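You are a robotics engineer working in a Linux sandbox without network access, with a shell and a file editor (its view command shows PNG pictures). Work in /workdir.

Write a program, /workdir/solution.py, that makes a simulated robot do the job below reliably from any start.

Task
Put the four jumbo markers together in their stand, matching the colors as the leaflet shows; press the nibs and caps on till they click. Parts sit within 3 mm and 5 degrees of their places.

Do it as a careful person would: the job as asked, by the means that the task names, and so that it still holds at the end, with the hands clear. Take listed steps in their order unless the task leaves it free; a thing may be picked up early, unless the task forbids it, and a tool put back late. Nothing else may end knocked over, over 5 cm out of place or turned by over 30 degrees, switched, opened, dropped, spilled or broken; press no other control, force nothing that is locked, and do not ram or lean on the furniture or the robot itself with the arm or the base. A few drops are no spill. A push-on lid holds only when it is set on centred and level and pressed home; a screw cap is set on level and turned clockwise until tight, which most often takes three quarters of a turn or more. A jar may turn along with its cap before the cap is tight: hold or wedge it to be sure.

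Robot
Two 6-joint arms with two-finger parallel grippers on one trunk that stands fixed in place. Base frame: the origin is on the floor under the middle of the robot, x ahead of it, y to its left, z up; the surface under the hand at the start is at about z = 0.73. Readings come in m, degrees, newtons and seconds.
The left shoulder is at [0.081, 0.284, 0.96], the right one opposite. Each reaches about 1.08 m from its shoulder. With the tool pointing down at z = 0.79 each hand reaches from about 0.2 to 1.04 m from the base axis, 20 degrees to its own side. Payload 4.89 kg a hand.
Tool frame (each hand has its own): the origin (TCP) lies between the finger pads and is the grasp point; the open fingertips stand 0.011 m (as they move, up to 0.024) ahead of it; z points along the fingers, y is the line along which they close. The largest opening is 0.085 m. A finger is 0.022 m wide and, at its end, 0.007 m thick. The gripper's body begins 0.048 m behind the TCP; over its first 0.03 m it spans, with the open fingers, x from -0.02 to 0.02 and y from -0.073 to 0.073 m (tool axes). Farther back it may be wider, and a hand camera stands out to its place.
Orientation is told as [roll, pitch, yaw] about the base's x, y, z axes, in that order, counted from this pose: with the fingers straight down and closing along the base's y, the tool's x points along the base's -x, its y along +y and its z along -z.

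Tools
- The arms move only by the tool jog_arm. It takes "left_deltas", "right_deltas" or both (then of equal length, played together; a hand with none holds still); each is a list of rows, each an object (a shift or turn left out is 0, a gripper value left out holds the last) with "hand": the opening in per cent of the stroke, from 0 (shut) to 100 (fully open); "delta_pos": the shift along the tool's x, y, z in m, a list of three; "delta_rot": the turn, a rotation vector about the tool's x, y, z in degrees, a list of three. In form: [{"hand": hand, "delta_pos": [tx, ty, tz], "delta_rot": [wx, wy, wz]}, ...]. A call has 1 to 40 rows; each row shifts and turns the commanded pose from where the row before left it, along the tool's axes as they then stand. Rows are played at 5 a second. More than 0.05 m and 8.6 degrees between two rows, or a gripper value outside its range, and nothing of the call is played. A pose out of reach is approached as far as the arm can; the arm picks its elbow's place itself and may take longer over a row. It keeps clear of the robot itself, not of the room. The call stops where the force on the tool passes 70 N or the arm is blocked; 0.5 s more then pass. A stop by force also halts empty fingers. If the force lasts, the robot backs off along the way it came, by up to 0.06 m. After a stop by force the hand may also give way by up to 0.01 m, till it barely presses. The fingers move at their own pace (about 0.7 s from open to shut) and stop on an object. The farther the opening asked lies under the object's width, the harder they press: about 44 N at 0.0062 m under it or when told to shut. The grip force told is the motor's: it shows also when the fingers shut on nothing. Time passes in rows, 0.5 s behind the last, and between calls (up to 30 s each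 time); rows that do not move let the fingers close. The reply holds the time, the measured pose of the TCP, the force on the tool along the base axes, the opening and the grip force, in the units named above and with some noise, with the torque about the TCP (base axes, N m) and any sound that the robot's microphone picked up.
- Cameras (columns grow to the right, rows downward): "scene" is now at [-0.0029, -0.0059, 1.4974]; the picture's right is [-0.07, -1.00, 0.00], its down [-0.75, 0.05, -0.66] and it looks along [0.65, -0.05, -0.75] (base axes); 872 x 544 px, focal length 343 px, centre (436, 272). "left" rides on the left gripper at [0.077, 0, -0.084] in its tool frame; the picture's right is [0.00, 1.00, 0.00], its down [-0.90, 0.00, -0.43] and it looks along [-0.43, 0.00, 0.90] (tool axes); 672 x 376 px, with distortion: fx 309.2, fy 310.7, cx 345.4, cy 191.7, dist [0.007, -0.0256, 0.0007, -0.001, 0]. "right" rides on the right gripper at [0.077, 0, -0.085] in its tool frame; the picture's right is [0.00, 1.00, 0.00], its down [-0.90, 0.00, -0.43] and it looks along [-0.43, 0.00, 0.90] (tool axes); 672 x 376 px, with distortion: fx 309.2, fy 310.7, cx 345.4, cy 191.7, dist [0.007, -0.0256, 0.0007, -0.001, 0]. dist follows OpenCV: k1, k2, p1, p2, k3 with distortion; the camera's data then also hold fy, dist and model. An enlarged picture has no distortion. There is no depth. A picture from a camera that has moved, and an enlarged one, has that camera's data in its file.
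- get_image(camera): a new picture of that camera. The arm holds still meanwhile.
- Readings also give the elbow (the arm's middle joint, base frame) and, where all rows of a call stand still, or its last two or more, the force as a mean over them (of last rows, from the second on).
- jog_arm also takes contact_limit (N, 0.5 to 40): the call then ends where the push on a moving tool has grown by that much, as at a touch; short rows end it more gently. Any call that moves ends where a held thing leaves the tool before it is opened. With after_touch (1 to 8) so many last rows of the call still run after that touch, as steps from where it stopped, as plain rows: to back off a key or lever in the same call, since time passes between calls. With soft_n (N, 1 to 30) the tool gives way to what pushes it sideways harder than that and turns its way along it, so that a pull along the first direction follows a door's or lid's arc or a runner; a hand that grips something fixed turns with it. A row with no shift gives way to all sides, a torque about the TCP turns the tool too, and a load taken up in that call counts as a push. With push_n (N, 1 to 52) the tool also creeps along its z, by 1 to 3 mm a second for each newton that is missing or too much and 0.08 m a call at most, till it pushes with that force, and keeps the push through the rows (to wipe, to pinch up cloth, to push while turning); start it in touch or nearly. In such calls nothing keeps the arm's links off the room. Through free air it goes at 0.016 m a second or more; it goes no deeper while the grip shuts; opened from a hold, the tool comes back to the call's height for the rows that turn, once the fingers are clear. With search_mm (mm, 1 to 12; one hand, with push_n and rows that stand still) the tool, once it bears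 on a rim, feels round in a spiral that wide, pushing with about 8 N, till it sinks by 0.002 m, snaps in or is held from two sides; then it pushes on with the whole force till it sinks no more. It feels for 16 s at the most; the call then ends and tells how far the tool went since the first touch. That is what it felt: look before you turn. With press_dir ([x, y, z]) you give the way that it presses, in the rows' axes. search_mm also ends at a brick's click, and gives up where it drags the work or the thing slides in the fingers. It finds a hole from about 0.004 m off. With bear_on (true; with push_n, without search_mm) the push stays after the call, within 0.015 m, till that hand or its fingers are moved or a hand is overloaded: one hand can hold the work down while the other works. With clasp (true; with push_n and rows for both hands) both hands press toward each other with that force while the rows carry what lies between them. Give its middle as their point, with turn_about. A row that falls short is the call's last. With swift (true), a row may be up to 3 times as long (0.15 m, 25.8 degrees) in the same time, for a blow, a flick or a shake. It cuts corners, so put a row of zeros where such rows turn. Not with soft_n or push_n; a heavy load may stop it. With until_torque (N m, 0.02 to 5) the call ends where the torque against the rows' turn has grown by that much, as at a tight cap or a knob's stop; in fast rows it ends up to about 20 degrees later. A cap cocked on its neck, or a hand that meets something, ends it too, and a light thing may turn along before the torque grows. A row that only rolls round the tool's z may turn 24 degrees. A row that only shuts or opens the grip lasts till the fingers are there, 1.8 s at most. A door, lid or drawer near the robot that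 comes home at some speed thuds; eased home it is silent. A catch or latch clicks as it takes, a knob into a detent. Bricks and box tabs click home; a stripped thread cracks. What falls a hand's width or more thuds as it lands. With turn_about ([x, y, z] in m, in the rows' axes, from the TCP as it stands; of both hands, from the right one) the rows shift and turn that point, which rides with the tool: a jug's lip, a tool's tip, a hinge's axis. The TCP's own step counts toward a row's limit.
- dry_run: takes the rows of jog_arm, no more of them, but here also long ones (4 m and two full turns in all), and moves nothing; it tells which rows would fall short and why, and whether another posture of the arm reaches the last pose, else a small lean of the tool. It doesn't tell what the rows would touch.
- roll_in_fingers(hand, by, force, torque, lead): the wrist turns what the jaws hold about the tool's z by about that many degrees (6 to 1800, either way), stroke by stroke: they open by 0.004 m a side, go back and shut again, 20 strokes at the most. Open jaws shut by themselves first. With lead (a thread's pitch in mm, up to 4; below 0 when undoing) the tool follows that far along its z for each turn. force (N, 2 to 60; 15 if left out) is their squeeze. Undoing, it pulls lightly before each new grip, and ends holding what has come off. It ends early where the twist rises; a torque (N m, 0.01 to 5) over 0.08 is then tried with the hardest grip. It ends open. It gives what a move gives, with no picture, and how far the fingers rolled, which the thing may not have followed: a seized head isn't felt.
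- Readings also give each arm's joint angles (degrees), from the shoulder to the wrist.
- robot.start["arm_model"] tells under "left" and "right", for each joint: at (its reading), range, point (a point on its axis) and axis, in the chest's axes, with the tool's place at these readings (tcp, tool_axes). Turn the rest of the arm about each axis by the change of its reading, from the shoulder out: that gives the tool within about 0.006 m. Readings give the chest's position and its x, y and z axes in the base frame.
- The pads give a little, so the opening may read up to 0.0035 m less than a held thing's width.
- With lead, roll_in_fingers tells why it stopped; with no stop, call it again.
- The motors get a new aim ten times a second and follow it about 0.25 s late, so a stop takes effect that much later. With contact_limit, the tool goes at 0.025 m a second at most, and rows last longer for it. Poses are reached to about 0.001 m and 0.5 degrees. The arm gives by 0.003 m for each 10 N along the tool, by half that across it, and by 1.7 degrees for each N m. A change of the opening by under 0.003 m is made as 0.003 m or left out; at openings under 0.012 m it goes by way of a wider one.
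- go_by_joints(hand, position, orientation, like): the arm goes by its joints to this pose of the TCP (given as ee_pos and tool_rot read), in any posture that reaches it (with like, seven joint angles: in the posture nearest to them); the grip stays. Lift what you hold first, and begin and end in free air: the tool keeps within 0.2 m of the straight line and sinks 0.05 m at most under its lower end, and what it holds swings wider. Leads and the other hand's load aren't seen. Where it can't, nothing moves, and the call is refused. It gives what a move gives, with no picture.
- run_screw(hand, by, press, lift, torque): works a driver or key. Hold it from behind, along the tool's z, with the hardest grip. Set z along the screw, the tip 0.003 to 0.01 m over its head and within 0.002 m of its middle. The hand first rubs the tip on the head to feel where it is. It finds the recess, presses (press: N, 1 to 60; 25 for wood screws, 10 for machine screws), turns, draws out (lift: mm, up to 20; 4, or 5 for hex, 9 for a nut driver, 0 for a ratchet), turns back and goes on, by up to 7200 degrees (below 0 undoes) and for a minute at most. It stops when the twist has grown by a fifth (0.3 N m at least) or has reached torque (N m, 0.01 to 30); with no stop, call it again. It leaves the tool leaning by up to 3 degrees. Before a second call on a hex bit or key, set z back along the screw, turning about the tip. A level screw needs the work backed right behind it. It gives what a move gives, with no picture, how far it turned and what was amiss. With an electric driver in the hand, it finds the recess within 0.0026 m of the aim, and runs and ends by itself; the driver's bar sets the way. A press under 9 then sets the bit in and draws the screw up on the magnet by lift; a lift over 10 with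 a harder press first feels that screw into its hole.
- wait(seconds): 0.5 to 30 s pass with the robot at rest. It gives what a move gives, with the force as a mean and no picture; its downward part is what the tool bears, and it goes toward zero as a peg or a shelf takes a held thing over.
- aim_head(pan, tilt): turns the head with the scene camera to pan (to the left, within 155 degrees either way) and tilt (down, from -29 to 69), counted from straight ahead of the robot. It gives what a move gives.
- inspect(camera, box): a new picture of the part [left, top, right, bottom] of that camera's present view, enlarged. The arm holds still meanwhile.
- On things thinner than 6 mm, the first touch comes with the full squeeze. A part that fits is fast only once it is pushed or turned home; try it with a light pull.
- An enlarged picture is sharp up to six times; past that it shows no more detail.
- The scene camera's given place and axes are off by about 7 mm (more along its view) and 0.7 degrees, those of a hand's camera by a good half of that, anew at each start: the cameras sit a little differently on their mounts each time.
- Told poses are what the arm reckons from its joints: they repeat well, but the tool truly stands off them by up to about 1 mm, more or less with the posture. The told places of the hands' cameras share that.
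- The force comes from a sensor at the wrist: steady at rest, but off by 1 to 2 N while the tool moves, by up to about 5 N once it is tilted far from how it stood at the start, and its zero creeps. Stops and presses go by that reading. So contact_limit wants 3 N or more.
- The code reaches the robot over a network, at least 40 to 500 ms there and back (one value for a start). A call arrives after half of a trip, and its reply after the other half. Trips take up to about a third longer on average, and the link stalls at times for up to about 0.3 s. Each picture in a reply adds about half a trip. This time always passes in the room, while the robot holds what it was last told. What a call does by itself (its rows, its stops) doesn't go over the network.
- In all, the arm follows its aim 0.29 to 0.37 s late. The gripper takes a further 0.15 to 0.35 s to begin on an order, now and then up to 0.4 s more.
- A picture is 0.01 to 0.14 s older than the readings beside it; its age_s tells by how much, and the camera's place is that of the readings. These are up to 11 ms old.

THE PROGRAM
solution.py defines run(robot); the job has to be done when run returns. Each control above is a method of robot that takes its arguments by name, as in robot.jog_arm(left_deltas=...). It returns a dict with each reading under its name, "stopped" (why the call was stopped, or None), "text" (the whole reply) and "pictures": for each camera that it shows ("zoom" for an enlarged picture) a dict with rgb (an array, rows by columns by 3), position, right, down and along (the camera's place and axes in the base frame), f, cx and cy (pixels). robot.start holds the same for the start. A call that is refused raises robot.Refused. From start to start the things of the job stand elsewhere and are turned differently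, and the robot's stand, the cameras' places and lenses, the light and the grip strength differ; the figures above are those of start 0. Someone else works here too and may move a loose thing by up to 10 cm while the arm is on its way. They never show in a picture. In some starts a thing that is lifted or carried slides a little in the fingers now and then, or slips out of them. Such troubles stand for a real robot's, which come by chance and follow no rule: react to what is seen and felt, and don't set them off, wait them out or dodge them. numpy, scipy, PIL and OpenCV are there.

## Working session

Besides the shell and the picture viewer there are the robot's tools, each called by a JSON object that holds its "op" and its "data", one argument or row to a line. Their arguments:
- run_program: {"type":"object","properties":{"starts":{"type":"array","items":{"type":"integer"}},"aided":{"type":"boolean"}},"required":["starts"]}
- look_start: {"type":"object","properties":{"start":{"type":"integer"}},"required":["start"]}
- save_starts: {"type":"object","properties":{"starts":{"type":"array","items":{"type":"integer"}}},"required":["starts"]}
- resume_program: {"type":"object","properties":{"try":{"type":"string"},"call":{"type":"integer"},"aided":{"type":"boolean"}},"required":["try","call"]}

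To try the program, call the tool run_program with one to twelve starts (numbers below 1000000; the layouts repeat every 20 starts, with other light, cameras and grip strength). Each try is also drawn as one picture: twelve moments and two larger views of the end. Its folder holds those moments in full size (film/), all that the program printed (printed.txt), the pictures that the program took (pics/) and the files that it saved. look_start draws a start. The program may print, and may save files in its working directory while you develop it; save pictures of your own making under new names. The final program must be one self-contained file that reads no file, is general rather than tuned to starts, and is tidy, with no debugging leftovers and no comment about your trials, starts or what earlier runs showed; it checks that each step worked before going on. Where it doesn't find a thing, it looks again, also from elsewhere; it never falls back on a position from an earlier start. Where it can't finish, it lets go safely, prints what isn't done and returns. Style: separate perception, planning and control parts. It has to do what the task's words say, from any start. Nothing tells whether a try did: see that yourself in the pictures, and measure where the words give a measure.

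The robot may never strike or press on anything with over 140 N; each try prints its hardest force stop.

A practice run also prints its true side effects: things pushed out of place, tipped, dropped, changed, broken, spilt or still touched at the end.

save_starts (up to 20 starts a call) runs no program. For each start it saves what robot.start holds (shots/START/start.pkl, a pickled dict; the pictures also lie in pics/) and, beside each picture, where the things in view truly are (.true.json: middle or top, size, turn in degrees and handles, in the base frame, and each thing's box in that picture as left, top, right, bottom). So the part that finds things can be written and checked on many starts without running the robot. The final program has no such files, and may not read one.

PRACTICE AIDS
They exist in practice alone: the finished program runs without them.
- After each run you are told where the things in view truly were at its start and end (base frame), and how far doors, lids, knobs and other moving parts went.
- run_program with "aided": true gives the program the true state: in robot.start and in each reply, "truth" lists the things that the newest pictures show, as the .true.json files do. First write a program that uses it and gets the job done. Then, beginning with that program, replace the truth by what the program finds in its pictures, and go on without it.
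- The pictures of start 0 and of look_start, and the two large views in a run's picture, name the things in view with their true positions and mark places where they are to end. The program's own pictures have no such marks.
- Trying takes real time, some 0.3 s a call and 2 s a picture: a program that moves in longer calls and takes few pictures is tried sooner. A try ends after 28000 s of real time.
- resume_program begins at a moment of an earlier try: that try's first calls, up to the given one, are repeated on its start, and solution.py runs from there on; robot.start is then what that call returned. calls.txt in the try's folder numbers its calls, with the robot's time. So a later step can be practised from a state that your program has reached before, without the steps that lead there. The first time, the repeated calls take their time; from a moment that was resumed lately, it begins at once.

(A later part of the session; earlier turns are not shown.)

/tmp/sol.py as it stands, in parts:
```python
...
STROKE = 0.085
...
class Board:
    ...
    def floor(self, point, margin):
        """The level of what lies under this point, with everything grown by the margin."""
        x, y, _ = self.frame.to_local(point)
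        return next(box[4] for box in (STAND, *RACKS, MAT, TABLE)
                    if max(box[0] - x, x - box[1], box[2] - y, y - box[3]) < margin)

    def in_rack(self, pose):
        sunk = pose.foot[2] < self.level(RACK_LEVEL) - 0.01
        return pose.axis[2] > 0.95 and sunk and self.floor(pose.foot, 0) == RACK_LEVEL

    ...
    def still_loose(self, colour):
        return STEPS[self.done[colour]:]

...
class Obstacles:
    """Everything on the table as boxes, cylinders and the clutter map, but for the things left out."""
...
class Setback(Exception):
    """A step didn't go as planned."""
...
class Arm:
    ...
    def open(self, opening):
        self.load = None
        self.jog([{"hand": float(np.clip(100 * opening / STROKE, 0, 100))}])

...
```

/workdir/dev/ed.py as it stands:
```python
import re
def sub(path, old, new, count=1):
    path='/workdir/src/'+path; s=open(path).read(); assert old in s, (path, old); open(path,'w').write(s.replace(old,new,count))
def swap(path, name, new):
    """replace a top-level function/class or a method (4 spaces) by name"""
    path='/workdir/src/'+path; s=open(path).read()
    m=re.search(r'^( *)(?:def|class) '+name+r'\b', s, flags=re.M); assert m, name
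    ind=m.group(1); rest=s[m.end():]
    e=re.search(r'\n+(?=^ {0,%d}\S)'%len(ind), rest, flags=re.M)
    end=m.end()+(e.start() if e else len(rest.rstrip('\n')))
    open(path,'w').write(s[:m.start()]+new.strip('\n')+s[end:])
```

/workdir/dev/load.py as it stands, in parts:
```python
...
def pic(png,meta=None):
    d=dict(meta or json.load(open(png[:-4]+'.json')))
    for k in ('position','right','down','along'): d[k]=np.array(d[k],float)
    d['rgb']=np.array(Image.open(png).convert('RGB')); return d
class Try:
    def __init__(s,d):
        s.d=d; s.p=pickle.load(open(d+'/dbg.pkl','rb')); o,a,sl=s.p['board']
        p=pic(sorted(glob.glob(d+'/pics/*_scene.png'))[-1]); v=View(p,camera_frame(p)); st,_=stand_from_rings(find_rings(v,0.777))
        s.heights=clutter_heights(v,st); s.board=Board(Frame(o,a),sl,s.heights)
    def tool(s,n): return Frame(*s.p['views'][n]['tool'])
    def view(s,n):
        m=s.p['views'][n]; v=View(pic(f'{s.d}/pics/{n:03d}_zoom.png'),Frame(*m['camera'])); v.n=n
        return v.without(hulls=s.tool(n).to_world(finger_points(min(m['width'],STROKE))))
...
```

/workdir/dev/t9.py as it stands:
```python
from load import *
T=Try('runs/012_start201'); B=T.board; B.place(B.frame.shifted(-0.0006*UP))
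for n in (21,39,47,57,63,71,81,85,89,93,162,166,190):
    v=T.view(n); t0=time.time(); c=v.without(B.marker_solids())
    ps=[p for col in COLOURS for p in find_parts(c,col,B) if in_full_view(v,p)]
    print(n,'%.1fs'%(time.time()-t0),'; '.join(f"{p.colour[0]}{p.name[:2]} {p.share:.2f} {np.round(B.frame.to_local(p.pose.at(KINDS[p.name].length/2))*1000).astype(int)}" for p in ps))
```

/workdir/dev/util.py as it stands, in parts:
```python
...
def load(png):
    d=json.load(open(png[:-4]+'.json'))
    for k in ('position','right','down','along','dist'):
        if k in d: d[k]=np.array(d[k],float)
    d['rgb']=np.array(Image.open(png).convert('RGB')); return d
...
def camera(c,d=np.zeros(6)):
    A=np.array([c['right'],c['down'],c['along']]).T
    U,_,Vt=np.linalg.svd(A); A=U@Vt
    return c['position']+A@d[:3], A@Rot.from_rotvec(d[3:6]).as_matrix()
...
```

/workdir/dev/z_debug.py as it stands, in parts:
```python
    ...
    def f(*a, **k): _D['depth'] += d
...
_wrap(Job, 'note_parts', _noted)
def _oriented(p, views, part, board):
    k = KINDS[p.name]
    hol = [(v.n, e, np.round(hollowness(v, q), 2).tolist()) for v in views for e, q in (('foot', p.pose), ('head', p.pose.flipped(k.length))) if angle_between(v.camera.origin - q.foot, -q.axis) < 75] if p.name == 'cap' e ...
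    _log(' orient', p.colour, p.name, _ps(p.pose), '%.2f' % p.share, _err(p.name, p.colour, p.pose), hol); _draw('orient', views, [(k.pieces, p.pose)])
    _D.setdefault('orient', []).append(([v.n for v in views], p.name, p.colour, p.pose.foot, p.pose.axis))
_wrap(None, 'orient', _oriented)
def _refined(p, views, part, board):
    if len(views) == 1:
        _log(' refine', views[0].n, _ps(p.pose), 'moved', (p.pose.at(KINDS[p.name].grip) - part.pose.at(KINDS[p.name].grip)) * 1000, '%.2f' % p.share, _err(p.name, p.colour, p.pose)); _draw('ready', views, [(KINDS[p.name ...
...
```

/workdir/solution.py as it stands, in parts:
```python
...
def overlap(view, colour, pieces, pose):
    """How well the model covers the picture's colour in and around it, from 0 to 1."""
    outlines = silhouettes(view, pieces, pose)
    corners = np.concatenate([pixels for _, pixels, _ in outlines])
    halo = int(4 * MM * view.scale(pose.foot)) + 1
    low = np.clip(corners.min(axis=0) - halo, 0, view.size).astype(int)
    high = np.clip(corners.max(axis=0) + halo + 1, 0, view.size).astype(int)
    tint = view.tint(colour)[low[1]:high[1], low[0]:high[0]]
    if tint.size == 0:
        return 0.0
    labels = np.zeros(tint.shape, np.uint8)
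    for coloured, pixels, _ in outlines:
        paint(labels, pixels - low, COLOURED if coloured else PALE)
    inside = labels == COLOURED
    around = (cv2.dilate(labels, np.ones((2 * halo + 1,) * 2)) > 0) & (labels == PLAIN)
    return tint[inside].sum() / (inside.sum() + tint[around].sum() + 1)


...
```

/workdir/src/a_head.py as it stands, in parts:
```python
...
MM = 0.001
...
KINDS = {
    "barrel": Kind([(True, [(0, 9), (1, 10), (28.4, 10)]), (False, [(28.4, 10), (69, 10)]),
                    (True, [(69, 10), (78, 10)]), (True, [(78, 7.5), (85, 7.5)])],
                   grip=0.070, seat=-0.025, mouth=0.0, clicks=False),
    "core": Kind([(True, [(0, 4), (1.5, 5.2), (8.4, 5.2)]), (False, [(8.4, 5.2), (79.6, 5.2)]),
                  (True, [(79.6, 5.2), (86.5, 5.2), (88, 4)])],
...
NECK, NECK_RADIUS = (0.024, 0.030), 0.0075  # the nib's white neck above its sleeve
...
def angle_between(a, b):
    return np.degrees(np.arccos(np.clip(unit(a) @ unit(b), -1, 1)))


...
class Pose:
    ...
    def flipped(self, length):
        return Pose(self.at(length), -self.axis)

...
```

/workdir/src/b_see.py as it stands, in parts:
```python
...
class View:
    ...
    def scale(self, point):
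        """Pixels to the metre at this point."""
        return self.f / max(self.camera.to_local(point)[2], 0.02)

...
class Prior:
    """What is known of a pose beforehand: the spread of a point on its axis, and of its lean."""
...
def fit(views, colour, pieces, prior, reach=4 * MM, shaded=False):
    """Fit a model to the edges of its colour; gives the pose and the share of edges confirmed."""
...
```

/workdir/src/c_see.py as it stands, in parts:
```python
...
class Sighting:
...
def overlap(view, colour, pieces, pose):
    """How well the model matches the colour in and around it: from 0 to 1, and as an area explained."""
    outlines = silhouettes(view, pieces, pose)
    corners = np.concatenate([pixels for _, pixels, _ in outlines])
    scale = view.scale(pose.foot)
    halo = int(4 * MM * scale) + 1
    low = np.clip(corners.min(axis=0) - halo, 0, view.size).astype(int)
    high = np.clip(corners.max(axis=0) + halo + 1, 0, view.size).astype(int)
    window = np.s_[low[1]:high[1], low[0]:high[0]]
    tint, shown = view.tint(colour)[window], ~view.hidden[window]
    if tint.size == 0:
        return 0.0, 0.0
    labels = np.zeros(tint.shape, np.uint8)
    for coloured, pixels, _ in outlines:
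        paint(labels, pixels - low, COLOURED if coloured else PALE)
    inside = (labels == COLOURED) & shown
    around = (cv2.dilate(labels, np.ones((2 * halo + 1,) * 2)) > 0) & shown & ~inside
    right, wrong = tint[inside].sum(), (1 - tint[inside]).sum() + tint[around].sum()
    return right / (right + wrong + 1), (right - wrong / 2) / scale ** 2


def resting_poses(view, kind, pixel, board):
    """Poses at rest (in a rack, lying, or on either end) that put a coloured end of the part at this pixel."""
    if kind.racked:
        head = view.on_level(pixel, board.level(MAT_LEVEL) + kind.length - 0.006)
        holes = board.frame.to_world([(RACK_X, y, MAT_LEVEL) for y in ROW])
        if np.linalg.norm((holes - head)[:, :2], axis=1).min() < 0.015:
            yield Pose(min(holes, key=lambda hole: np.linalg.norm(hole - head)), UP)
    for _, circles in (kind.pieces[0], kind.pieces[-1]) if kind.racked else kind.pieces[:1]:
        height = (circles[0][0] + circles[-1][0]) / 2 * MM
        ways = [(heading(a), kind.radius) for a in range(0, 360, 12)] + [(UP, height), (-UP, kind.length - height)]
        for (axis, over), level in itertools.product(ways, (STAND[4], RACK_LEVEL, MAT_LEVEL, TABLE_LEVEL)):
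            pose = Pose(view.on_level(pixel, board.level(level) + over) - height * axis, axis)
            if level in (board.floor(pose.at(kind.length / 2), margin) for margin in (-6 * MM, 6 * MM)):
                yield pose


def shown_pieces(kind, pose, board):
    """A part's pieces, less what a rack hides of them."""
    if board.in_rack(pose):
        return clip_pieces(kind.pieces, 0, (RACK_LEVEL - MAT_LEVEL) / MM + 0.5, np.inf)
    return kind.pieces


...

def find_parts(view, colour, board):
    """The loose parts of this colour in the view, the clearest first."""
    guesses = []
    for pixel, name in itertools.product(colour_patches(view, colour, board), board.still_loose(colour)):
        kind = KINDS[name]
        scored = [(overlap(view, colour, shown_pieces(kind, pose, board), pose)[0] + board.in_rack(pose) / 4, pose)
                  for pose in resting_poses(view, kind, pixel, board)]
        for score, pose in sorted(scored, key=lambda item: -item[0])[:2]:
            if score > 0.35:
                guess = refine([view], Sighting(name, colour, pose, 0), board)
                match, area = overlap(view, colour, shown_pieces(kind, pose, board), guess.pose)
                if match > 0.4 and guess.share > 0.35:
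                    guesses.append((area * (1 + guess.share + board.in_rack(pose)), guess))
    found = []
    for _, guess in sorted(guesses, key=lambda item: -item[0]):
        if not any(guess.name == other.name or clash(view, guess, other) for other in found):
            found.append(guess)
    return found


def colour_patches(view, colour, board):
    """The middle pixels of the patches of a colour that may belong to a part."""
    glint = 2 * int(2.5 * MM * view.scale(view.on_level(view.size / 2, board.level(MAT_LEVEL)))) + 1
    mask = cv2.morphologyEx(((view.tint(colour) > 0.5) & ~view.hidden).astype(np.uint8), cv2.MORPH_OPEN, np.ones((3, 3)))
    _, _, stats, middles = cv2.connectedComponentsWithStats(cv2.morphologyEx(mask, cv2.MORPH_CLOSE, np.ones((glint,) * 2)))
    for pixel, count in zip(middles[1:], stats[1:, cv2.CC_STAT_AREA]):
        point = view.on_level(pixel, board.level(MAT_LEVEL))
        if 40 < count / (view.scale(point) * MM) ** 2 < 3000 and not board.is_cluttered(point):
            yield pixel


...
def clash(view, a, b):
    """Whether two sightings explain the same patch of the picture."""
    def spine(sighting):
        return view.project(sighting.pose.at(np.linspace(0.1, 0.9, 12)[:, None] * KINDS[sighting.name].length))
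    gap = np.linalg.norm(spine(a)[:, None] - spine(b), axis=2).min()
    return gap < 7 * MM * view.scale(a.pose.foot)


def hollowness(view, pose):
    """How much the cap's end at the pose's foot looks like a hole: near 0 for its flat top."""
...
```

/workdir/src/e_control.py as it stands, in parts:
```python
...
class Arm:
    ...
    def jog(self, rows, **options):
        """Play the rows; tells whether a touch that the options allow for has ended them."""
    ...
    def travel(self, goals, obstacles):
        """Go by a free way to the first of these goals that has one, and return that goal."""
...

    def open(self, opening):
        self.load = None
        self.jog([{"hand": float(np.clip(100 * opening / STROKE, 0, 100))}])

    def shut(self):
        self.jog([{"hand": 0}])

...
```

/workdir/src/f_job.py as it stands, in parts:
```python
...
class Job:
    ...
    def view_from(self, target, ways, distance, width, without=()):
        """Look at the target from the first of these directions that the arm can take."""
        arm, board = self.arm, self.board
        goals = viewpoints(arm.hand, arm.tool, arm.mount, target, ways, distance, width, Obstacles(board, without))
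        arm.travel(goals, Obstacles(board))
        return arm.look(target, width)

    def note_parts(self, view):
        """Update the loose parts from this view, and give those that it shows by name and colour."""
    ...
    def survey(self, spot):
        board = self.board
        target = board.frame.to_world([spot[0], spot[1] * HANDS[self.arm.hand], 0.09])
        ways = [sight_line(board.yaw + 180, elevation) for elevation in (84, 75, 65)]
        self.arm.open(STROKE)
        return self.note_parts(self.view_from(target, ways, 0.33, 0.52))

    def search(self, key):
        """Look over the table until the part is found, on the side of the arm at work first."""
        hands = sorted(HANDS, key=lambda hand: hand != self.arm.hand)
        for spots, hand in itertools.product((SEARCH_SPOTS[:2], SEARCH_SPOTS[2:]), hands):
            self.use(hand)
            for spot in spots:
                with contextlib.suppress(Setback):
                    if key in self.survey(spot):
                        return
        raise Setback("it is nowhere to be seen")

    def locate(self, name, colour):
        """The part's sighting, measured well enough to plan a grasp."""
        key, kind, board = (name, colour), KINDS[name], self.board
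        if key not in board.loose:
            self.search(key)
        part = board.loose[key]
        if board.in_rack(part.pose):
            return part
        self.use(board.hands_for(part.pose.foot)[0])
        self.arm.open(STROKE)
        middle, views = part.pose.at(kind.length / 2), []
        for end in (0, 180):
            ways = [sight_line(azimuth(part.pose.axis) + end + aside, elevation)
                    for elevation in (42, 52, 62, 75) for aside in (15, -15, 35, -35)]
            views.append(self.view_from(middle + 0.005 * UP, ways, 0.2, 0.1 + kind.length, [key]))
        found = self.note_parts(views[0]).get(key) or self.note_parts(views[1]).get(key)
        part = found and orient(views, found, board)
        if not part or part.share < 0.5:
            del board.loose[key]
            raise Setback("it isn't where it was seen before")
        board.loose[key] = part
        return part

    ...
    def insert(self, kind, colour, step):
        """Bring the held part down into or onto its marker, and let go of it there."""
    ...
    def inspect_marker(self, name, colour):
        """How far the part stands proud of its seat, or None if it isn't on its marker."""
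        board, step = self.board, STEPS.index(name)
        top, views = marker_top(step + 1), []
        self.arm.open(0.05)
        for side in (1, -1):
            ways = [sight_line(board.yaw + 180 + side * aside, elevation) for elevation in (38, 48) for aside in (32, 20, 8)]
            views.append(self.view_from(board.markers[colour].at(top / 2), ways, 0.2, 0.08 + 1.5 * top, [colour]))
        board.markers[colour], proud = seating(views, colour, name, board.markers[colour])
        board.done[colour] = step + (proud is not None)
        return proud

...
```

```bash
cd /workdir && python - <<'EOF'
s=open('dev/load.py').read()
s=s.replace("        s.heights=","        s.files=dict(zip(sorted(s.p['views']),sorted(glob.glob(d+'/pics/*_zoom.png'),key=lambda f:int(f.split('/')[-1].split('_')[0]))))\n        s.heights=")
s=s.replace("pic(f'{s.d}/pics/{n:03d}_zoom.png')","pic(s.files[n])")
open('dev/load.py','w').write(s)
EOF
python dev/t9.py
```

```text
21 1.9s pca 1.00 [-130  -41  -20]; pni 0.91 [-21 265 -20]; pba 0.70 [ 70 273  12]; yba 0.95 [ 70 161  12]; yni 0.98 [-138  123  -20]; yca 0.62 [122 471 -37]; gca 0.94 [ 81 338 -13]; gni 0.95 [ 26 373 -37]; bca 0.97 [ 81 213 -13]; bni 0.93 [113 351 -20]
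39 1.3s pca 1.00 [-130  -42  -20]; pco 1.00 [  71 -329   14]; yca 0.92 [  36 -421  -37]; yco 0.90 [  70 -160   14]; gca 0.96 [ 106 -407  -37]; gco 1.00 [  71 -273   14]; bca 1.00 [ -57 -413  -37]; bco 1.00 [  70 -217   14]
47 1.2s pca 1.00 [-130  -42  -20]; pco 0.36 [-46 207  14]; yca 0.98 [  36 -420  -37]; yni 0.60 [-144  147  -20]; bca 1.00 [ -58 -411  -37]; bco 0.93 [  70 -217   14]
57 1.7s pca 1.00 [-130  -42  -20]; pni 0.95 [-20 264 -20]; yba 0.83 [ 71 161  12]; yni 0.79 [-143  146  -20]; gni 0.94 [ 31 379 -37]; bba 0.85 [ 71 217  12]; bco 1.00 [  70 -218   14]
63 1.0s pco 0.97 [  70 -328   14]; yca 1.00 [  35 -420  -37]; yco 0.97 [  70 -160   14]; gca 1.00 [ 104 -405  -37]; gco 0.97 [  70 -273   14]; bco 1.00 [  70 -216   14]
71 1.3s pco 0.94 [  70 -329   14]; yca 0.93 [  36 -421  -37]; yba 0.57 [ 69 162  12]; yco 1.00 [  70 -161   14]; gca 0.89 [ 105 -407  -37]; gco 0.97 [  70 -273   14]; bca 1.00 [ -58 -412  -37]; bco 1.00 [  70 -217   14]
81 1.2s pba 0.72 [ 71 273  12]; yba 0.93 [ 70 160  12]; gba 0.89 [ 70 330  12]; gni 0.92 [ 22 370 -37]; bba 0.92 [ 70 217  12]; bni 1.00 [114 351 -20]
85 1.2s pni 0.94 [-20 265 -20]; bba 0.86 [ 71 216  12]
89 1.6s pba 0.70 [ 70 273  12]; pni 0.59 [-42 277 -20]; yba 0.85 [ 70 161  12]; yco 0.97 [  70 -161   14]; gni 0.85 [ 23 378 -37]; gba 0.82 [ 70 329  12]; bni 0.95 [113 351 -20]; bba 0.70 [ 70 216  12]; bco 0.39 [ 196 -100   -3]
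93 0.7s pni 0.73 [-43 276 -20]; gba 0.91 [ 70 329  12]; gni 0.69 [ 40 349 -20]; bni 0.57 [122 327 -20]
162 2.3s pca 0.93 [-128  -42  -20]; pba 0.77 [ 70 273  12]; pni 0.70 [-41 278 -20]; yba 0.98 [-86  24 -20]; yni 0.98 [-136  123  -20]; yca 0.55 [120 479 -37]; gba 0.92 [-75 -22 -20]; gni 0.96 [ 28 374 -37]; bca 0.91 [ 82 213 -13]; bni 0.97 [115 352 -20]
166 1.8s pca 1.00 [-129  -41  -20]; pni 0.94 [-20 266 -20]; yba 0.99 [-86  24 -20]; yni 0.77 [-142  147  -20]; gba 0.96 [-75 -22 -20]; gni 0.94 [ 32 381 -37]; bba 0.84 [ 71 218  12]; bco 1.00 [  70 -217   14]
190 1.7s pba 0.73 [ 71 273  12]; yco 1.00 [  70 -161   14]; gni 0.78 [ 25 380 -37]; bni 0.97 [115 353 -20]; bba 0.74 [ 70 217  12]; bco 0.49 [194 -92  -3]
```

```bash
cd /workdir && python - <<'EOF'
import sys; sys.path.insert(0,'/workdir/dev')
from ed import *
c='c_see.py'
sub(c,"for margin in (-6 * MM, 6 * MM))","for margin in (0, 6 * MM))")
swap(c,'find_parts','''
def find_parts(view, colour, board):
    """The loose parts of this colour in the view, the clearest first."""
    guesses = []
    for pixel, name in itertools.product(colour_patches(view, colour, board), board.still_loose(colour)):
        kind = KINDS[name]
        for pose in likeliest(view, colour, kind, list(resting_poses(view, kind, pixel, board)), board):
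            guess = refine([view], Sighting(name, colour, pose, 0), board)
            match, area = overlap(view, colour, shown_pieces(kind, pose, board), guess.pose)
            if match > 0.45 and guess.share > 0.5:
                guesses.append((area * guess.share * (1 + board.in_rack(pose)), guess))
    found = []
    for _, guess in sorted(guesses, key=lambda item: -item[0]):
        if not any(guess.name == other.name or clash(view, guess, other) for other in found):
            found.append(guess)
    return found


def likeliest(view, colour, kind, poses, board):
    """The few of these poses that are worth a fit: the best matches among those that differ much."""
    matches = [overlap(view, colour, shown_pieces(kind, pose, board), pose)[0] + board.in_rack(pose) / 4 for pose in poses]
    chosen = []
    for index in np.argsort(matches)[::-1]:
        pose = poses[index]
        if len(chosen) == 3 or matches[index] < max(0.35, 0.7 * max(matches)):
            break
        if all(pose.axis @ other.axis < 0.5 or abs(pose.foot[2] - other.foot[2]) > 0.01 for other in chosen):
            chosen.append(pose)
    return chosen
''')
swap(c,'orient','''
def orient(views, sightings, board):
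    """The best joint fit to several views, from these sightings of one part and their reverses."""
    name, colour, scored = sightings[0].name, sightings[0].colour, []
    kind = KINDS[name]
    sleeve = NECK[0] if name == "nib" else kind.length
    for level, penalty in ((0.7, 0), (8, 0.25)):  # it lies flat, or leans on something
        for pose in [pose for part in sightings for pose in (part.pose, part.pose.flipped(sleeve))]:
            guess = refine(views, Sighting(name, colour, pose, 0), board, level)
            score = guess.share + np.mean([overlap(view, colour, kind.pieces, guess.pose)[0] for view in views])
            if name == "cap":
                facing = [v for v in views if angle_between(guess.pose.foot - v.camera.origin, guess.pose.axis) < 70]
                score += max([hollowness(view, guess.pose)[0] for view in facing], default=0.4) / 2
            scored.append((score - penalty, guess))
        if max(guess.share for _, guess in scored) > 0.75:
            break
    return max(scored, key=lambda item: item[0])[1]
''')
swap(c,'refine','''
def refine(views, part, board, level=0.7):
    """The sighting as these views have it; `level` (mm, degrees) is how far it may be off its floor."""
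    kind = KINDS[part.name]
    lean = (level,) * 3 if abs(part.pose.axis[2]) > 0.95 else (15, 15, level)
    prior = Prior(part.pose, (6, 6, level), lean, kind.grip)
    pose, share = fit(views, part.colour, shown_pieces(kind, part.pose, board), prior, (3.5 + level) * MM)
    return Sighting(part.name, part.colour, pose, share)
''')
s=open('/workdir/src/'+c).read()
s=re.sub(r'def resting_prior\(.*?\n\n\n','',s,flags=re.S,count=1); open('/workdir/src/'+c,'w').write(s)
sub('f_job.py','''        found = self.note_parts(views[0]).get(key) or self.note_parts(views[1]).get(key)
        part = found and orient(views, found, board)
''','''        found = [seen[key] for seen in map(self.note_parts, views) if key in seen]
        part = orient(views, found or [part], board)
''')
sub('f_job.py','''        if not part or part.share < 0.5:
            del board.loose[key]
            raise Setback("it isn't where it was seen before")
        board.loose[key] = part
        return part''','''        if part.share < 0.55:
            board.loose.pop(key, None)
            raise Setback("it isn't where it was seen before")
        board.loose[key] = part
        return part''')
EOF
sed -i 's/{p.share:.2f} {np/{p.share:.2f}\/{overlap(c,p.colour,shown_pieces(KINDS[p.name],p.pose,B),p.pose)[0]:.2f} {np/' dev/t9.py; sed -i 's/def _oriented(p, views, part, board)/def _oriented(p, views, parts, board)/; s/def _refined(p, views, part, board):/def _refined(p, views, part, board, level=0):/; s/    if len(views) == 1:/    if len(views) == 1 and part.share:/; s/np.round(hollowness(v, q), 2).tolist()/np.round(np.array(hollowness(v, q), float), 2).tolist()/' dev/z_debug.py; python dev/t9.py
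```

```text
21 1.8s pca 1.00/0.89 [-130  -41  -20]; pba 0.73/0.73 [ 70 273  12]; pni 0.92/0.84 [-20 265 -20]; yba 0.90/0.72 [ 70 161  12]; yni 0.98/0.81 [-138  123  -20]; yca 0.65/0.52 [122 471 -37]; gba 0.84/0.64 [ 70 328  12]; gni 0.95/0.69 [ 26 373 -37]; bba 0.91/0.73 [ 70 217  12]; bni 0.93/0.73 [113 351 -20]
39 1.1s pca 1.00/0.69 [-130  -42  -20]; pco 0.97/0.71 [  71 -329   14]; yca 0.92/0.80 [  36 -421  -37]; yco 0.97/0.48 [  70 -160   14]; gca 0.94/0.79 [ 106 -407  -37]; gco 1.00/0.69 [  71 -273   14]; bca 1.00/0.74 [ -57 -413  -37]; bco 0.97/0.70 [  70 -217   14]
47 1.3s pca 1.00/0.69 [-130  -42  -20]; yca 1.00/0.77 [  35 -419  -37]; yni 0.62/0.54 [-144  147  -20]; bca 1.00/0.71 [ -58 -411  -37]; bco 0.97/0.68 [  70 -217   14]
57 1.5s pca 1.00/0.85 [-130  -42  -20]; pni 0.95/0.82 [-20 264 -20]; yba 0.80/0.65 [ 71 161  12]; yni 0.90/0.84 [-138  123  -20]; gni 0.94/0.65 [ 31 379 -37]; bba 0.77/0.68 [ 71 217  12]; bco 1.00/0.74 [  70 -218   14]
63 0.9s pco 1.00/0.60 [  70 -328   14]; yca 1.00/0.80 [  35 -420  -37]; yco 1.00/0.50 [  70 -160   14]; gca 1.00/0.82 [ 104 -405  -37]; gco 0.94/0.74 [  70 -273   14]; bco 0.97/0.65 [  70 -216   14]
71 1.2s pco 0.94/0.68 [  70 -329   14]; yca 0.98/0.81 [  35 -421  -37]; yba 0.61/0.47 [ 69 162  12]; yco 1.00/0.56 [  70 -161   14]; gca 0.85/0.76 [ 106 -407  -37]; gco 0.97/0.66 [  70 -273   14]; bca 1.00/0.73 [ -59 -412  -37]; bco 0.97/0.71 [  70 -217   14]
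81 1.2s pba 0.73/0.71 [ 71 273  12]; yba 0.94/0.70 [ 70 160  12]; gba 0.89/0.74 [ 69 330  12]; gni 0.92/0.73 [ 22 370 -37]; bba 0.94/0.68 [ 70 217  12]; bni 1.00/0.76 [114 351 -20]
85 1.2s pni 0.94/0.71 [-20 265 -20]; bba 0.88/0.65 [ 71 216  12]; bni 0.92/0.75 [114 351 -20]
89 1.5s pni 0.86/0.72 [-20 265 -20]; pba 0.65/0.54 [ 71 273  12]; yba 0.86/0.69 [ 71 162  12]; gba 0.81/0.51 [ 70 329  12]; gni 0.85/0.65 [ 23 378 -37]; bni 0.93/0.66 [113 351 -20]; bba 0.76/0.57 [ 70 216  12]
93 0.7s pni 1.00/0.82 [-21 265 -20]; gba 0.94/0.72 [ 70 329  12]; gni 0.94/0.74 [ 25 369 -20]; bni 0.96/0.76 [114 351 -20]
162 2.2s pca 0.94/0.86 [-128  -41  -20]; pba 0.79/0.71 [ 70 273  12]; pni 0.92/0.84 [-20 266 -20]; yba 0.98/0.74 [-86  24 -20]; yni 0.98/0.81 [-136  123  -20]; yca 0.57/0.50 [120 479 -37]; gba 0.92/0.65 [-75 -22 -20]; gni 0.96/0.70 [ 28 374 -37]; bba 0.93/0.74 [ 71 217  12]; bni 0.97/0.73 [115 352 -20]
166 1.9s pca 1.00/0.83 [-129  -41  -20]; pni 0.92/0.81 [-20 266 -20]; yba 0.99/0.78 [-86  24 -20]; yni 0.90/0.84 [-136  124  -20]; gba 0.96/0.69 [-75 -22 -20]; gni 0.94/0.66 [ 32 381 -37]; bba 0.84/0.68 [ 71 218  12]; bco 1.00/0.74 [  70 -217   14]
190 1.6s pni 0.88/0.73 [-20 267 -20]; pba 0.68/0.52 [ 71 273  12]; gni 0.78/0.66 [ 25 380 -37]; bni 0.97/0.67 [115 353 -20]; bba 0.73/0.59 [ 70 217  12]
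```

```bash
cd /workdir && python - <<'EOF'
import sys; sys.path.insert(0,'/workdir/dev')
from ed import *
c,e,f='c_see.py','e_control.py','f_job.py'
sub(c,'from 0 to 1, and as an area explained."""','from 0 to 1, and in pixels explained."""')
sub(c,"""    scale = view.scale(pose.foot)
    halo = int(4 * MM * scale) + 1""","""    halo = int(4 * MM * view.scale(pose.foot)) + 1""")
sub(c,"(right - wrong / 2) / scale ** 2","right - wrong / 2")
sub(c,"if match > 0.45 and guess.share > 0.5:","if match + board.in_rack(pose) / 4 > 0.5 and guess.share > 0.5:")
swap(e,'open','''
    def open(self, opening):
        if self.load or abs(self.width - opening) > 1.5 * MM:
            self.load = None
            self.jog([{"hand": float(np.clip(100 * opening / STROKE, 0, 100))}])
''')
sub(f,'''        arm.travel(goals, Obstacles(board))
        return arm.look''','''        arm.travel(goals, Obstacles(board))
        arm.open(STROKE)
        return arm.look''')
sub(f,"        self.arm.open(STROKE)\n        return self.note","        return self.note")
sub(f,"        self.arm.open(STROKE)\n        middle","        middle")
sub(f,"        self.arm.open(0.05)\n","")
sub(f,'''                    if key in self.survey(spot):
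                        return
        raise Setback("it is nowhere to be seen")''','''                    if key in self.survey(spot) and self.board.loose[key].share > 0.7:
                        return
        if key not in self.board.loose:
            raise Setback("it is nowhere to be seen")''')
EOF
python dev/t9.py | head -4; dev/mk.sh dev/z_debug.py
```

```text
21 2.0s pca 1.00/0.89 [-130  -41  -20]; pni 0.92/0.84 [-20 265 -20]; pba 0.73/0.73 [ 70 273  12]; yba 0.90/0.72 [ 70 161  12]; yni 0.98/0.81 [-138  123  -20]; yca 0.65/0.52 [122 471 -37]; gba 0.84/0.64 [ 70 328  12]; gni 0.96/0.69 [ 24 368 -20]; bba 0.91/0.73 [ 70 217  12]; bni 0.93/0.73 [113 351 -20]
39 1.2s pca 1.00/0.69 [-130  -42  -20]; pco 0.97/0.71 [  71 -329   14]; yca 0.92/0.80 [  36 -421  -37]; yco 0.97/0.48 [  70 -160   14]; gca 0.94/0.79 [ 106 -407  -37]; gco 1.00/0.69 [  71 -273   14]; bca 1.00/0.74 [ -57 -413  -37]; bco 0.97/0.70 [  70 -217   14]
47 1.4s pca 1.00/0.69 [-130  -42  -20]; yca 1.00/0.77 [  35 -419  -37]; yni 0.62/0.54 [-144  147  -20]; bca 1.00/0.71 [ -58 -411  -37]; bco 0.97/0.68 [  70 -217   14]
57 1.5s pca 1.00/0.85 [-130  -42  -20]; pni 0.95/0.82 [-20 264 -20]; yba 0.80/0.65 [ 71 161  12]; yni 0.90/0.84 [-138  123  -20]; gni 0.94/0.65 [ 31 379 -37]; bba 0.77/0.68 [ 71 217  12]; bco 1.00/0.74 [  70 -218   14]
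1638 solution.py
```

{"op": "run_program", "data": {
  "starts": [201,202,203,207,212,214],
  "aided": true
}}

```text
start 201: the program ran to its end; ended at 1642 s after 1102 calls; force stops 0; side effects: none; picture: runs/013_start201/film.png
truly, at the start (base frame, m): pink jumbo barrel middle [0.585, 0.128, 0.789], turned -90.0 degrees; pink ink core middle [0.585, -0.474, 0.791], turned -90.0 degrees; yellow jumbo barrel middle [0.585, 0.016, 0.789], turned -90.0 degrees; yellow ink core middle [0.585, -0.306, 0.791], turned -90.0 degrees; green jumbo barrel middle [0.585, 0.184, 0.789], turned -90.0 degrees; green ink core middle [0.585, -0.418, 0.791], turned -90.0 degrees; blue jumbo barrel middle [0.585, 0.072, 0.789], turned -90.0 degrees; blue ink core middle [0.585, -0.362, 0.791], turned -90.0 degrees; pink jumbo nib middle [0.494, 0.12, 0.757], turned -29.0 degrees; pink jumbo cap middle [0.385, -0.187, 0.757], turned -83.0 degrees; yellow jumbo nib middle [0.377, -0.022, 0.757], turned -77.0 degrees; yellow jumbo cap middle [0.55, -0.564, 0.74], turned 138.0 degrees; green jumbo nib middle [0.539, 0.224, 0.757], turned 123.0 degrees; green jumbo cap middle [0.619, -0.55, 0.74], turned 145.0 degrees; blue jumbo nib middle [0.628, 0.207, 0.757], turned 109.0 degrees; blue jumbo cap middle [0.457, -0.555, 0.74], turned 118.0 degrees
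truly, at the end (base frame, m): pink jumbo barrel middle [0.515, -0.061, 0.794], turned -90.0 degrees; pink ink core middle [0.515, -0.061, 0.804], turned -90.0 degrees; yellow jumbo barrel middle [0.516, -0.117, 0.794], turned -90.0 degrees; yellow ink core middle [0.515, -0.117, 0.804], turned -89.0 degrees; green jumbo barrel middle [0.516, -0.174, 0.794], turned -90.0 degrees; blue jumbo barrel middle [0.515, -0.229, 0.794], turned -91.0 degrees; pink jumbo nib middle [0.495, 0.122, 0.757], turned 61.0 degrees; pink jumbo cap middle [0.388, -0.187, 0.757], turned 8.0 degrees; yellow jumbo nib middle [0.516, -0.117, 0.854], turned 172.0 degrees; yellow jumbo cap middle [0.516, -0.117, 0.871], turned -180.0 degrees; green jumbo nib middle [0.516, -0.174, 0.854], turned -172.0 degrees; green jumbo cap middle [0.516, -0.174, 0.871], turned -179.0 degrees; blue jumbo nib middle [0.515, -0.229, 0.854], turned -170.0 degrees; blue jumbo cap middle [0.515, -0.229, 0.871], turned 180.0 degrees
pink core: it isn't on its marker
yellow core: it isn't on its marker
green core: it isn't on its marker
blue core: it isn't on its marker
pink core: it is nowhere to be seen
yellow core: it is nowhere to be seen
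blue core: it is nowhere to be seen
pink core: it is nowhere to be seen
blue core: it is nowhere to be seen
pink core: it is nowhere to be seen
pink core: it is nowhere to be seen
pink core: it is nowhere to be seen
Not done: pink core, pink nib, pink cap.

start 202: the program ran to its end; ended at 8 s after 5 calls; force stops 0; side effects: none; picture: runs/013_start202/film.png
truly, at the start (base frame, m): pink jumbo barrel middle [0.585, 0.278, 0.789], turned -90.0 degrees; pink ink core middle [0.585, -0.324, 0.791], turned -90.0 degrees; yellow jumbo barrel middle [0.585, 0.166, 0.789], turned -90.0 degrees; yellow ink core middle [0.585, -0.156, 0.791], turned -90.0 degrees; green jumbo barrel middle [0.585, 0.334, 0.789], turned -90.0 degrees; green ink core middle [0.585, -0.268, 0.791], turned -90.0 degrees; blue jumbo barrel middle [0.585, 0.222, 0.789], turned -90.0 degrees; blue ink core middle [0.585, -0.212, 0.791], turned -90.0 degrees; pink jumbo nib middle [0.529, 0.423, 0.74], turned -109.0 degrees; pink jumbo cap middle [0.524, -0.146, 0.757], turned 76.0 degrees; yellow jumbo nib middle [0.355, 0.088, 0.757], turned -119.0 degrees; yellow jumbo cap middle [0.405, -0.386, 0.74], turned 34.0 degrees; green jumbo nib middle [0.414, 0.316, 0.757], turned 77.0 degrees; green jumbo cap middle [0.374, -0.25, 0.757], turned 95.0 degrees; blue jumbo nib middle [0.629, 0.226, 0.757], turned 115.0 degrees; blue jumbo cap middle [0.633, -0.248, 0.757], turned -31.0 degrees
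truly, at the end (base frame, m): pink jumbo barrel middle [0.585, 0.278, 0.789], turned -90.0 degrees; pink ink core middle [0.585, -0.324, 0.791], turned -90.0 degrees; yellow jumbo barrel middle [0.585, 0.166, 0.789], turned -90.0 degrees; yellow ink core middle [0.585, -0.156, 0.791], turned -90.0 degrees; green jumbo barrel middle [0.585, 0.334, 0.789], turned -90.0 degrees; green ink core middle [0.585, -0.268, 0.791], turned -90.0 degrees; blue jumbo barrel middle [0.585, 0.222, 0.789], turned -90.0 degrees; blue ink core middle [0.585, -0.212, 0.791], turned -90.0 degrees; pink jumbo nib middle [0.529, 0.423, 0.74], turned -109.0 degrees; pink jumbo cap middle [0.524, -0.146, 0.757], turned 76.0 degrees; yellow jumbo nib middle [0.355, 0.088, 0.757], turned -119.0 degrees; yellow jumbo cap middle [0.405, -0.386, 0.74], turned 34.0 degrees; green jumbo nib middle [0.414, 0.316, 0.757], turned 77.0 degrees; green jumbo cap middle [0.374, -0.25, 0.757], turned 95.0 degrees; blue jumbo nib middle [0.629, 0.226, 0.757], turned 115.0 degrees; blue jumbo cap middle [0.633, -0.248, 0.757], turned -31.0 degrees
Stopped: the left hand's camera couldn't be checked on the stand
Not done: pink barrel, yellow barrel, green barrel, blue barrel, pink core, yellow core, green core, blue core, pink nib, yellow nib, green nib, blue nib, pink cap, yellow cap, green cap, blue cap.

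start 203: the program ran to its end; ended at 1597 s after 1189 calls; force stops 0; side effects: none; picture: runs/013_start203/film.png
truly, at the start (base frame, m): pink jumbo barrel middle [0.535, 0.278, 0.789], turned -90.0 degrees; pink ink core middle [0.535, -0.324, 0.791], turned -90.0 degrees; yellow jumbo barrel middle [0.535, 0.166, 0.789], turned -90.0 degrees; yellow ink core middle [0.535, -0.156, 0.791], turned -90.0 degrees; green jumbo barrel middle [0.535, 0.334, 0.789], turned -90.0 degrees; green ink core middle [0.535, -0.268, 0.791], turned -90.0 degrees; blue jumbo barrel middle [0.535, 0.222, 0.789], turned -90.0 degrees; blue ink core middle [0.535, -0.212, 0.791], turned -90.0 degrees; pink jumbo nib middle [0.367, 0.24, 0.757], turned 99.0 degrees; pink jumbo cap middle [0.39, 0.113, 0.757], turned 139.0 degrees; yellow jumbo nib middle [0.463, -0.156, 0.757], turned 86.0 degrees; yellow jumbo cap middle [0.583, -0.231, 0.757], turned -113.0 degrees; green jumbo nib middle [0.576, 0.318, 0.757], turned -88.0 degrees; green jumbo cap middle [0.498, -0.354, 0.757], turned -44.0 degrees; blue jumbo nib middle [0.419, 0.436, 0.74], turned 34.0 degrees; blue jumbo cap middle [0.488, -0.397, 0.74], turned 123.0 degrees
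truly, at the end (base frame, m): pink jumbo barrel middle [0.464, 0.09, 0.794], turned -90.0 degrees; pink ink core middle [0.465, 0.089, 0.804], turned -88.0 degrees; yellow jumbo barrel middle [0.465, 0.034, 0.794], turned -91.0 degrees; green jumbo barrel middle [0.466, -0.022, 0.794], turned -88.0 degrees; blue jumbo barrel middle [0.465, -0.078, 0.794], turned -90.0 degrees; pink jumbo nib middle [0.369, 0.24, 0.757], turned 10.0 degrees; pink jumbo cap middle [0.391, 0.114, 0.757], turned 51.0 degrees; yellow jumbo nib middle [0.465, 0.034, 0.854], turned -171.0 degrees; yellow jumbo cap middle [0.465, 0.034, 0.871], turned 165.0 degrees; green jumbo nib middle [0.466, -0.022, 0.854], turned 169.0 degrees; green jumbo cap middle [0.466, -0.022, 0.871], turned 163.0 degrees; blue jumbo nib middle [0.465, -0.078, 0.854], turned 180.0 degrees; blue jumbo cap middle [0.465, -0.078, 0.871], turned 179.0 degrees
pink core: it isn't on its marker
yellow core: it isn't on its marker
green core: it isn't on its marker
blue core: it isn't on its marker
pink core: it is nowhere to be seen
yellow core: it is nowhere to be seen
blue core: it is nowhere to be seen
pink core: it is nowhere to be seen
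blue core: it is nowhere to be seen
pink core: it is nowhere to be seen
pink core: it is nowhere to be seen
pink core: it is nowhere to be seen
Not done: pink core, pink nib, pink cap.

start 207: the program ran to its end; ended at 1266 s after 810 calls; force stops 0; side effects: none; picture: runs/013_start207/film.png
truly, at the start (base frame, m): pink jumbo barrel middle [0.685, 0.328, 0.789], turned -90.0 degrees; pink ink core middle [0.685, -0.274, 0.791], turned -90.0 degrees; yellow jumbo barrel middle [0.685, 0.216, 0.789], turned -90.0 degrees; yellow ink core middle [0.685, -0.106, 0.791], turned -90.0 degrees; green jumbo barrel middle [0.685, 0.384, 0.789], turned -90.0 degrees; green ink core middle [0.685, -0.218, 0.791], turned -90.0 degrees; blue jumbo barrel middle [0.685, 0.272, 0.789], turned -90.0 degrees; blue ink core middle [0.685, -0.162, 0.791], turned -90.0 degrees; pink jumbo nib middle [0.644, 0.377, 0.757], turned 88.0 degrees; pink jumbo cap middle [0.514, 0.179, 0.757], turned 159.0 degrees; yellow jumbo nib middle [0.469, 0.352, 0.757], turned 7.0 degrees; yellow jumbo cap middle [0.494, -0.269, 0.757], turned -56.0 degrees; green jumbo nib middle [0.538, 0.463, 0.74], turned 119.0 degrees; green jumbo cap middle [0.622, -0.235, 0.757], turned 72.0 degrees; blue jumbo nib middle [0.533, 0.286, 0.757], turned 40.0 degrees; blue jumbo cap middle [0.701, -0.371, 0.74], turned 113.0 degrees
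truly, at the end (base frame, m): pink jumbo barrel middle [0.615, 0.138, 0.794], turned -90.0 degrees; yellow jumbo barrel middle [0.616, 0.083, 0.794], turned -90.0 degrees; yellow ink core middle [0.615, 0.083, 0.804], turned -93.0 degrees; green jumbo barrel middle [0.616, 0.027, 0.794], turned -79.0 degrees; blue jumbo barrel middle [0.615, -0.029, 0.794], turned -91.0 degrees; pink jumbo nib middle [0.615, 0.138, 0.854], turned -171.0 degrees; pink jumbo cap middle [0.615, 0.138, 0.871], turned -97.0 degrees; yellow jumbo nib middle [0.616, 0.083, 0.854], turned 170.0 degrees; yellow jumbo cap middle [0.616, 0.083, 0.871], turned 165.0 degrees; green jumbo nib middle [0.616, 0.027, 0.854], turned -180.0 degrees; green jumbo cap middle [0.616, 0.027, 0.871], turned -171.0 degrees; blue jumbo nib middle [0.615, -0.029, 0.854], turned -170.0 degrees; blue jumbo cap middle [0.615, -0.029, 0.871], turned -180.0 degrees
pink cap: it isn't where it was seen before
All four markers are put together.

start 212: the program ran to its end; ended at 2030 s after 1069 calls; force stops 0; side effects: none; picture: runs/013_start212/film.png
truly, at the start (base frame, m): pink jumbo barrel middle [0.535, 0.228, 0.789], turned -90.0 degrees; pink ink core middle [0.535, -0.374, 0.791], turned -90.0 degrees; yellow jumbo barrel middle [0.535, 0.116, 0.789], turned -90.0 degrees; yellow ink core middle [0.535, -0.206, 0.791], turned -90.0 degrees; green jumbo barrel middle [0.535, 0.284, 0.789], turned -90.0 degrees; green ink core middle [0.535, -0.318, 0.791], turned -90.0 degrees; blue jumbo barrel middle [0.535, 0.172, 0.789], turned -90.0 degrees; blue ink core middle [0.535, -0.262, 0.791], turned -90.0 degrees; pink jumbo nib middle [0.375, 0.321, 0.757], turned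 -24.0 degrees; pink jumbo cap middle [0.351, -0.021, 0.757], turned 109.0 degrees; yellow jumbo nib middle [0.358, -0.202, 0.757], turned -142.0 degrees; yellow jumbo cap middle [0.446, -0.344, 0.757], turned 27.0 degrees; green jumbo nib middle [0.49, 0.317, 0.757], turned -44.0 degrees; green jumbo cap middle [0.582, -0.344, 0.757], turned 59.0 degrees; blue jumbo nib middle [0.634, 0.257, 0.74], turned -11.0 degrees; blue jumbo cap middle [0.537, -0.441, 0.74], turned 132.0 degrees
truly, at the end (base frame, m): pink jumbo barrel middle [0.466, 0.039, 0.794], turned -85.0 degrees; yellow jumbo barrel middle [0.466, -0.017, 0.794], turned -90.0 degrees; green jumbo barrel middle [0.466, -0.073, 0.794], turned -77.0 degrees; blue jumbo barrel middle [0.466, -0.129, 0.794], turned -90.0 degrees; pink jumbo nib middle [0.466, 0.039, 0.854], turned 169.0 degrees; pink jumbo cap middle [0.466, 0.039, 0.871], turned -171.0 degrees; yellow jumbo nib middle [0.466, -0.017, 0.854], turned 165.0 degrees; yellow jumbo cap middle [0.466, -0.017, 0.871], turned -114.0 degrees; green jumbo nib middle [0.466, -0.073, 0.854], turned 172.0 degrees; green jumbo cap middle [0.466, -0.073, 0.871], turned -167.0 degrees; blue jumbo nib middle [0.466, -0.129, 0.854], turned 81.0 degrees; blue jumbo cap middle [0.466, -0.129, 0.871], turned 169.0 degrees
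yellow core: it isn't on its marker
green core: it isn't on its marker
blue core: it isn't on its marker
yellow core: it is nowhere to be seen
yellow nib: the arm has no free way there
yellow cap: it isn't where it was seen before
All four markers are put together.

start 214: the program ran to its end; ended at 14 s after 11 calls; force stops 0; side effects: none; picture: runs/013_start214/film.png
truly, at the start (base frame, m): pink jumbo barrel middle [0.735, 0.178, 0.789], turned -90.0 degrees; pink ink core middle [0.735, -0.424, 0.791], turned -90.0 degrees; yellow jumbo barrel middle [0.735, 0.066, 0.789], turned -90.0 degrees; yellow ink core middle [0.735, -0.256, 0.791], turned -90.0 degrees; green jumbo barrel middle [0.735, 0.234, 0.789], turned -90.0 degrees; green ink core middle [0.735, -0.368, 0.791], turned -90.0 degrees; blue jumbo barrel middle [0.735, 0.122, 0.789], turned -90.0 degrees; blue ink core middle [0.735, -0.312, 0.791], turned -90.0 degrees; pink jumbo nib middle [0.554, 0.11, 0.757], turned 19.0 degrees; pink jumbo cap middle [0.579, -0.24, 0.757], turned 9.0 degrees; yellow jumbo nib middle [0.521, 0.247, 0.757], turned 13.0 degrees; yellow jumbo cap middle [0.549, -0.416, 0.757], turned 25.0 degrees; green jumbo nib middle [0.825, 0.182, 0.74], turned -81.0 degrees; green jumbo cap middle [0.682, -0.4, 0.757], turned 90.0 degrees; blue jumbo nib middle [0.657, 0.315, 0.74], turned 93.0 degrees; blue jumbo cap middle [0.519, -0.46, 0.757], turned 32.0 degrees
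truly, at the end (base frame, m): pink jumbo barrel middle [0.735, 0.178, 0.789], turned -90.0 degrees; pink ink core middle [0.735, -0.424, 0.791], turned -90.0 degrees; yellow jumbo barrel middle [0.735, 0.066, 0.789], turned -90.0 degrees; yellow ink core middle [0.735, -0.256, 0.791], turned -90.0 degrees; green jumbo barrel middle [0.735, 0.234, 0.789], turned -90.0 degrees; green ink core middle [0.735, -0.368, 0.791], turned -90.0 degrees; blue jumbo barrel middle [0.735, 0.122, 0.789], turned -90.0 degrees; blue ink core middle [0.735, -0.312, 0.791], turned -90.0 degrees; pink jumbo nib middle [0.554, 0.11, 0.757], turned 19.0 degrees; pink jumbo cap middle [0.579, -0.24, 0.757], turned 9.0 degrees; yellow jumbo nib middle [0.521, 0.247, 0.757], turned 13.0 degrees; yellow jumbo cap middle [0.549, -0.416, 0.757], turned 25.0 degrees; green jumbo nib middle [0.825, 0.182, 0.74], turned -81.0 degrees; green jumbo cap middle [0.682, -0.4, 0.757], turned 90.0 degrees; blue jumbo nib middle [0.657, 0.315, 0.74], turned 93.0 degrees; blue jumbo cap middle [0.519, -0.46, 0.757], turned 32.0 degrees
Stopped: the arm has no free way there
Not done: pink barrel, yellow barrel, green barrel, blue barrel, pink core, yellow core, green core, blue core, pink nib, yellow nib, green nib, blue nib, pink cap, yellow cap, green cap, blue cap.
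```

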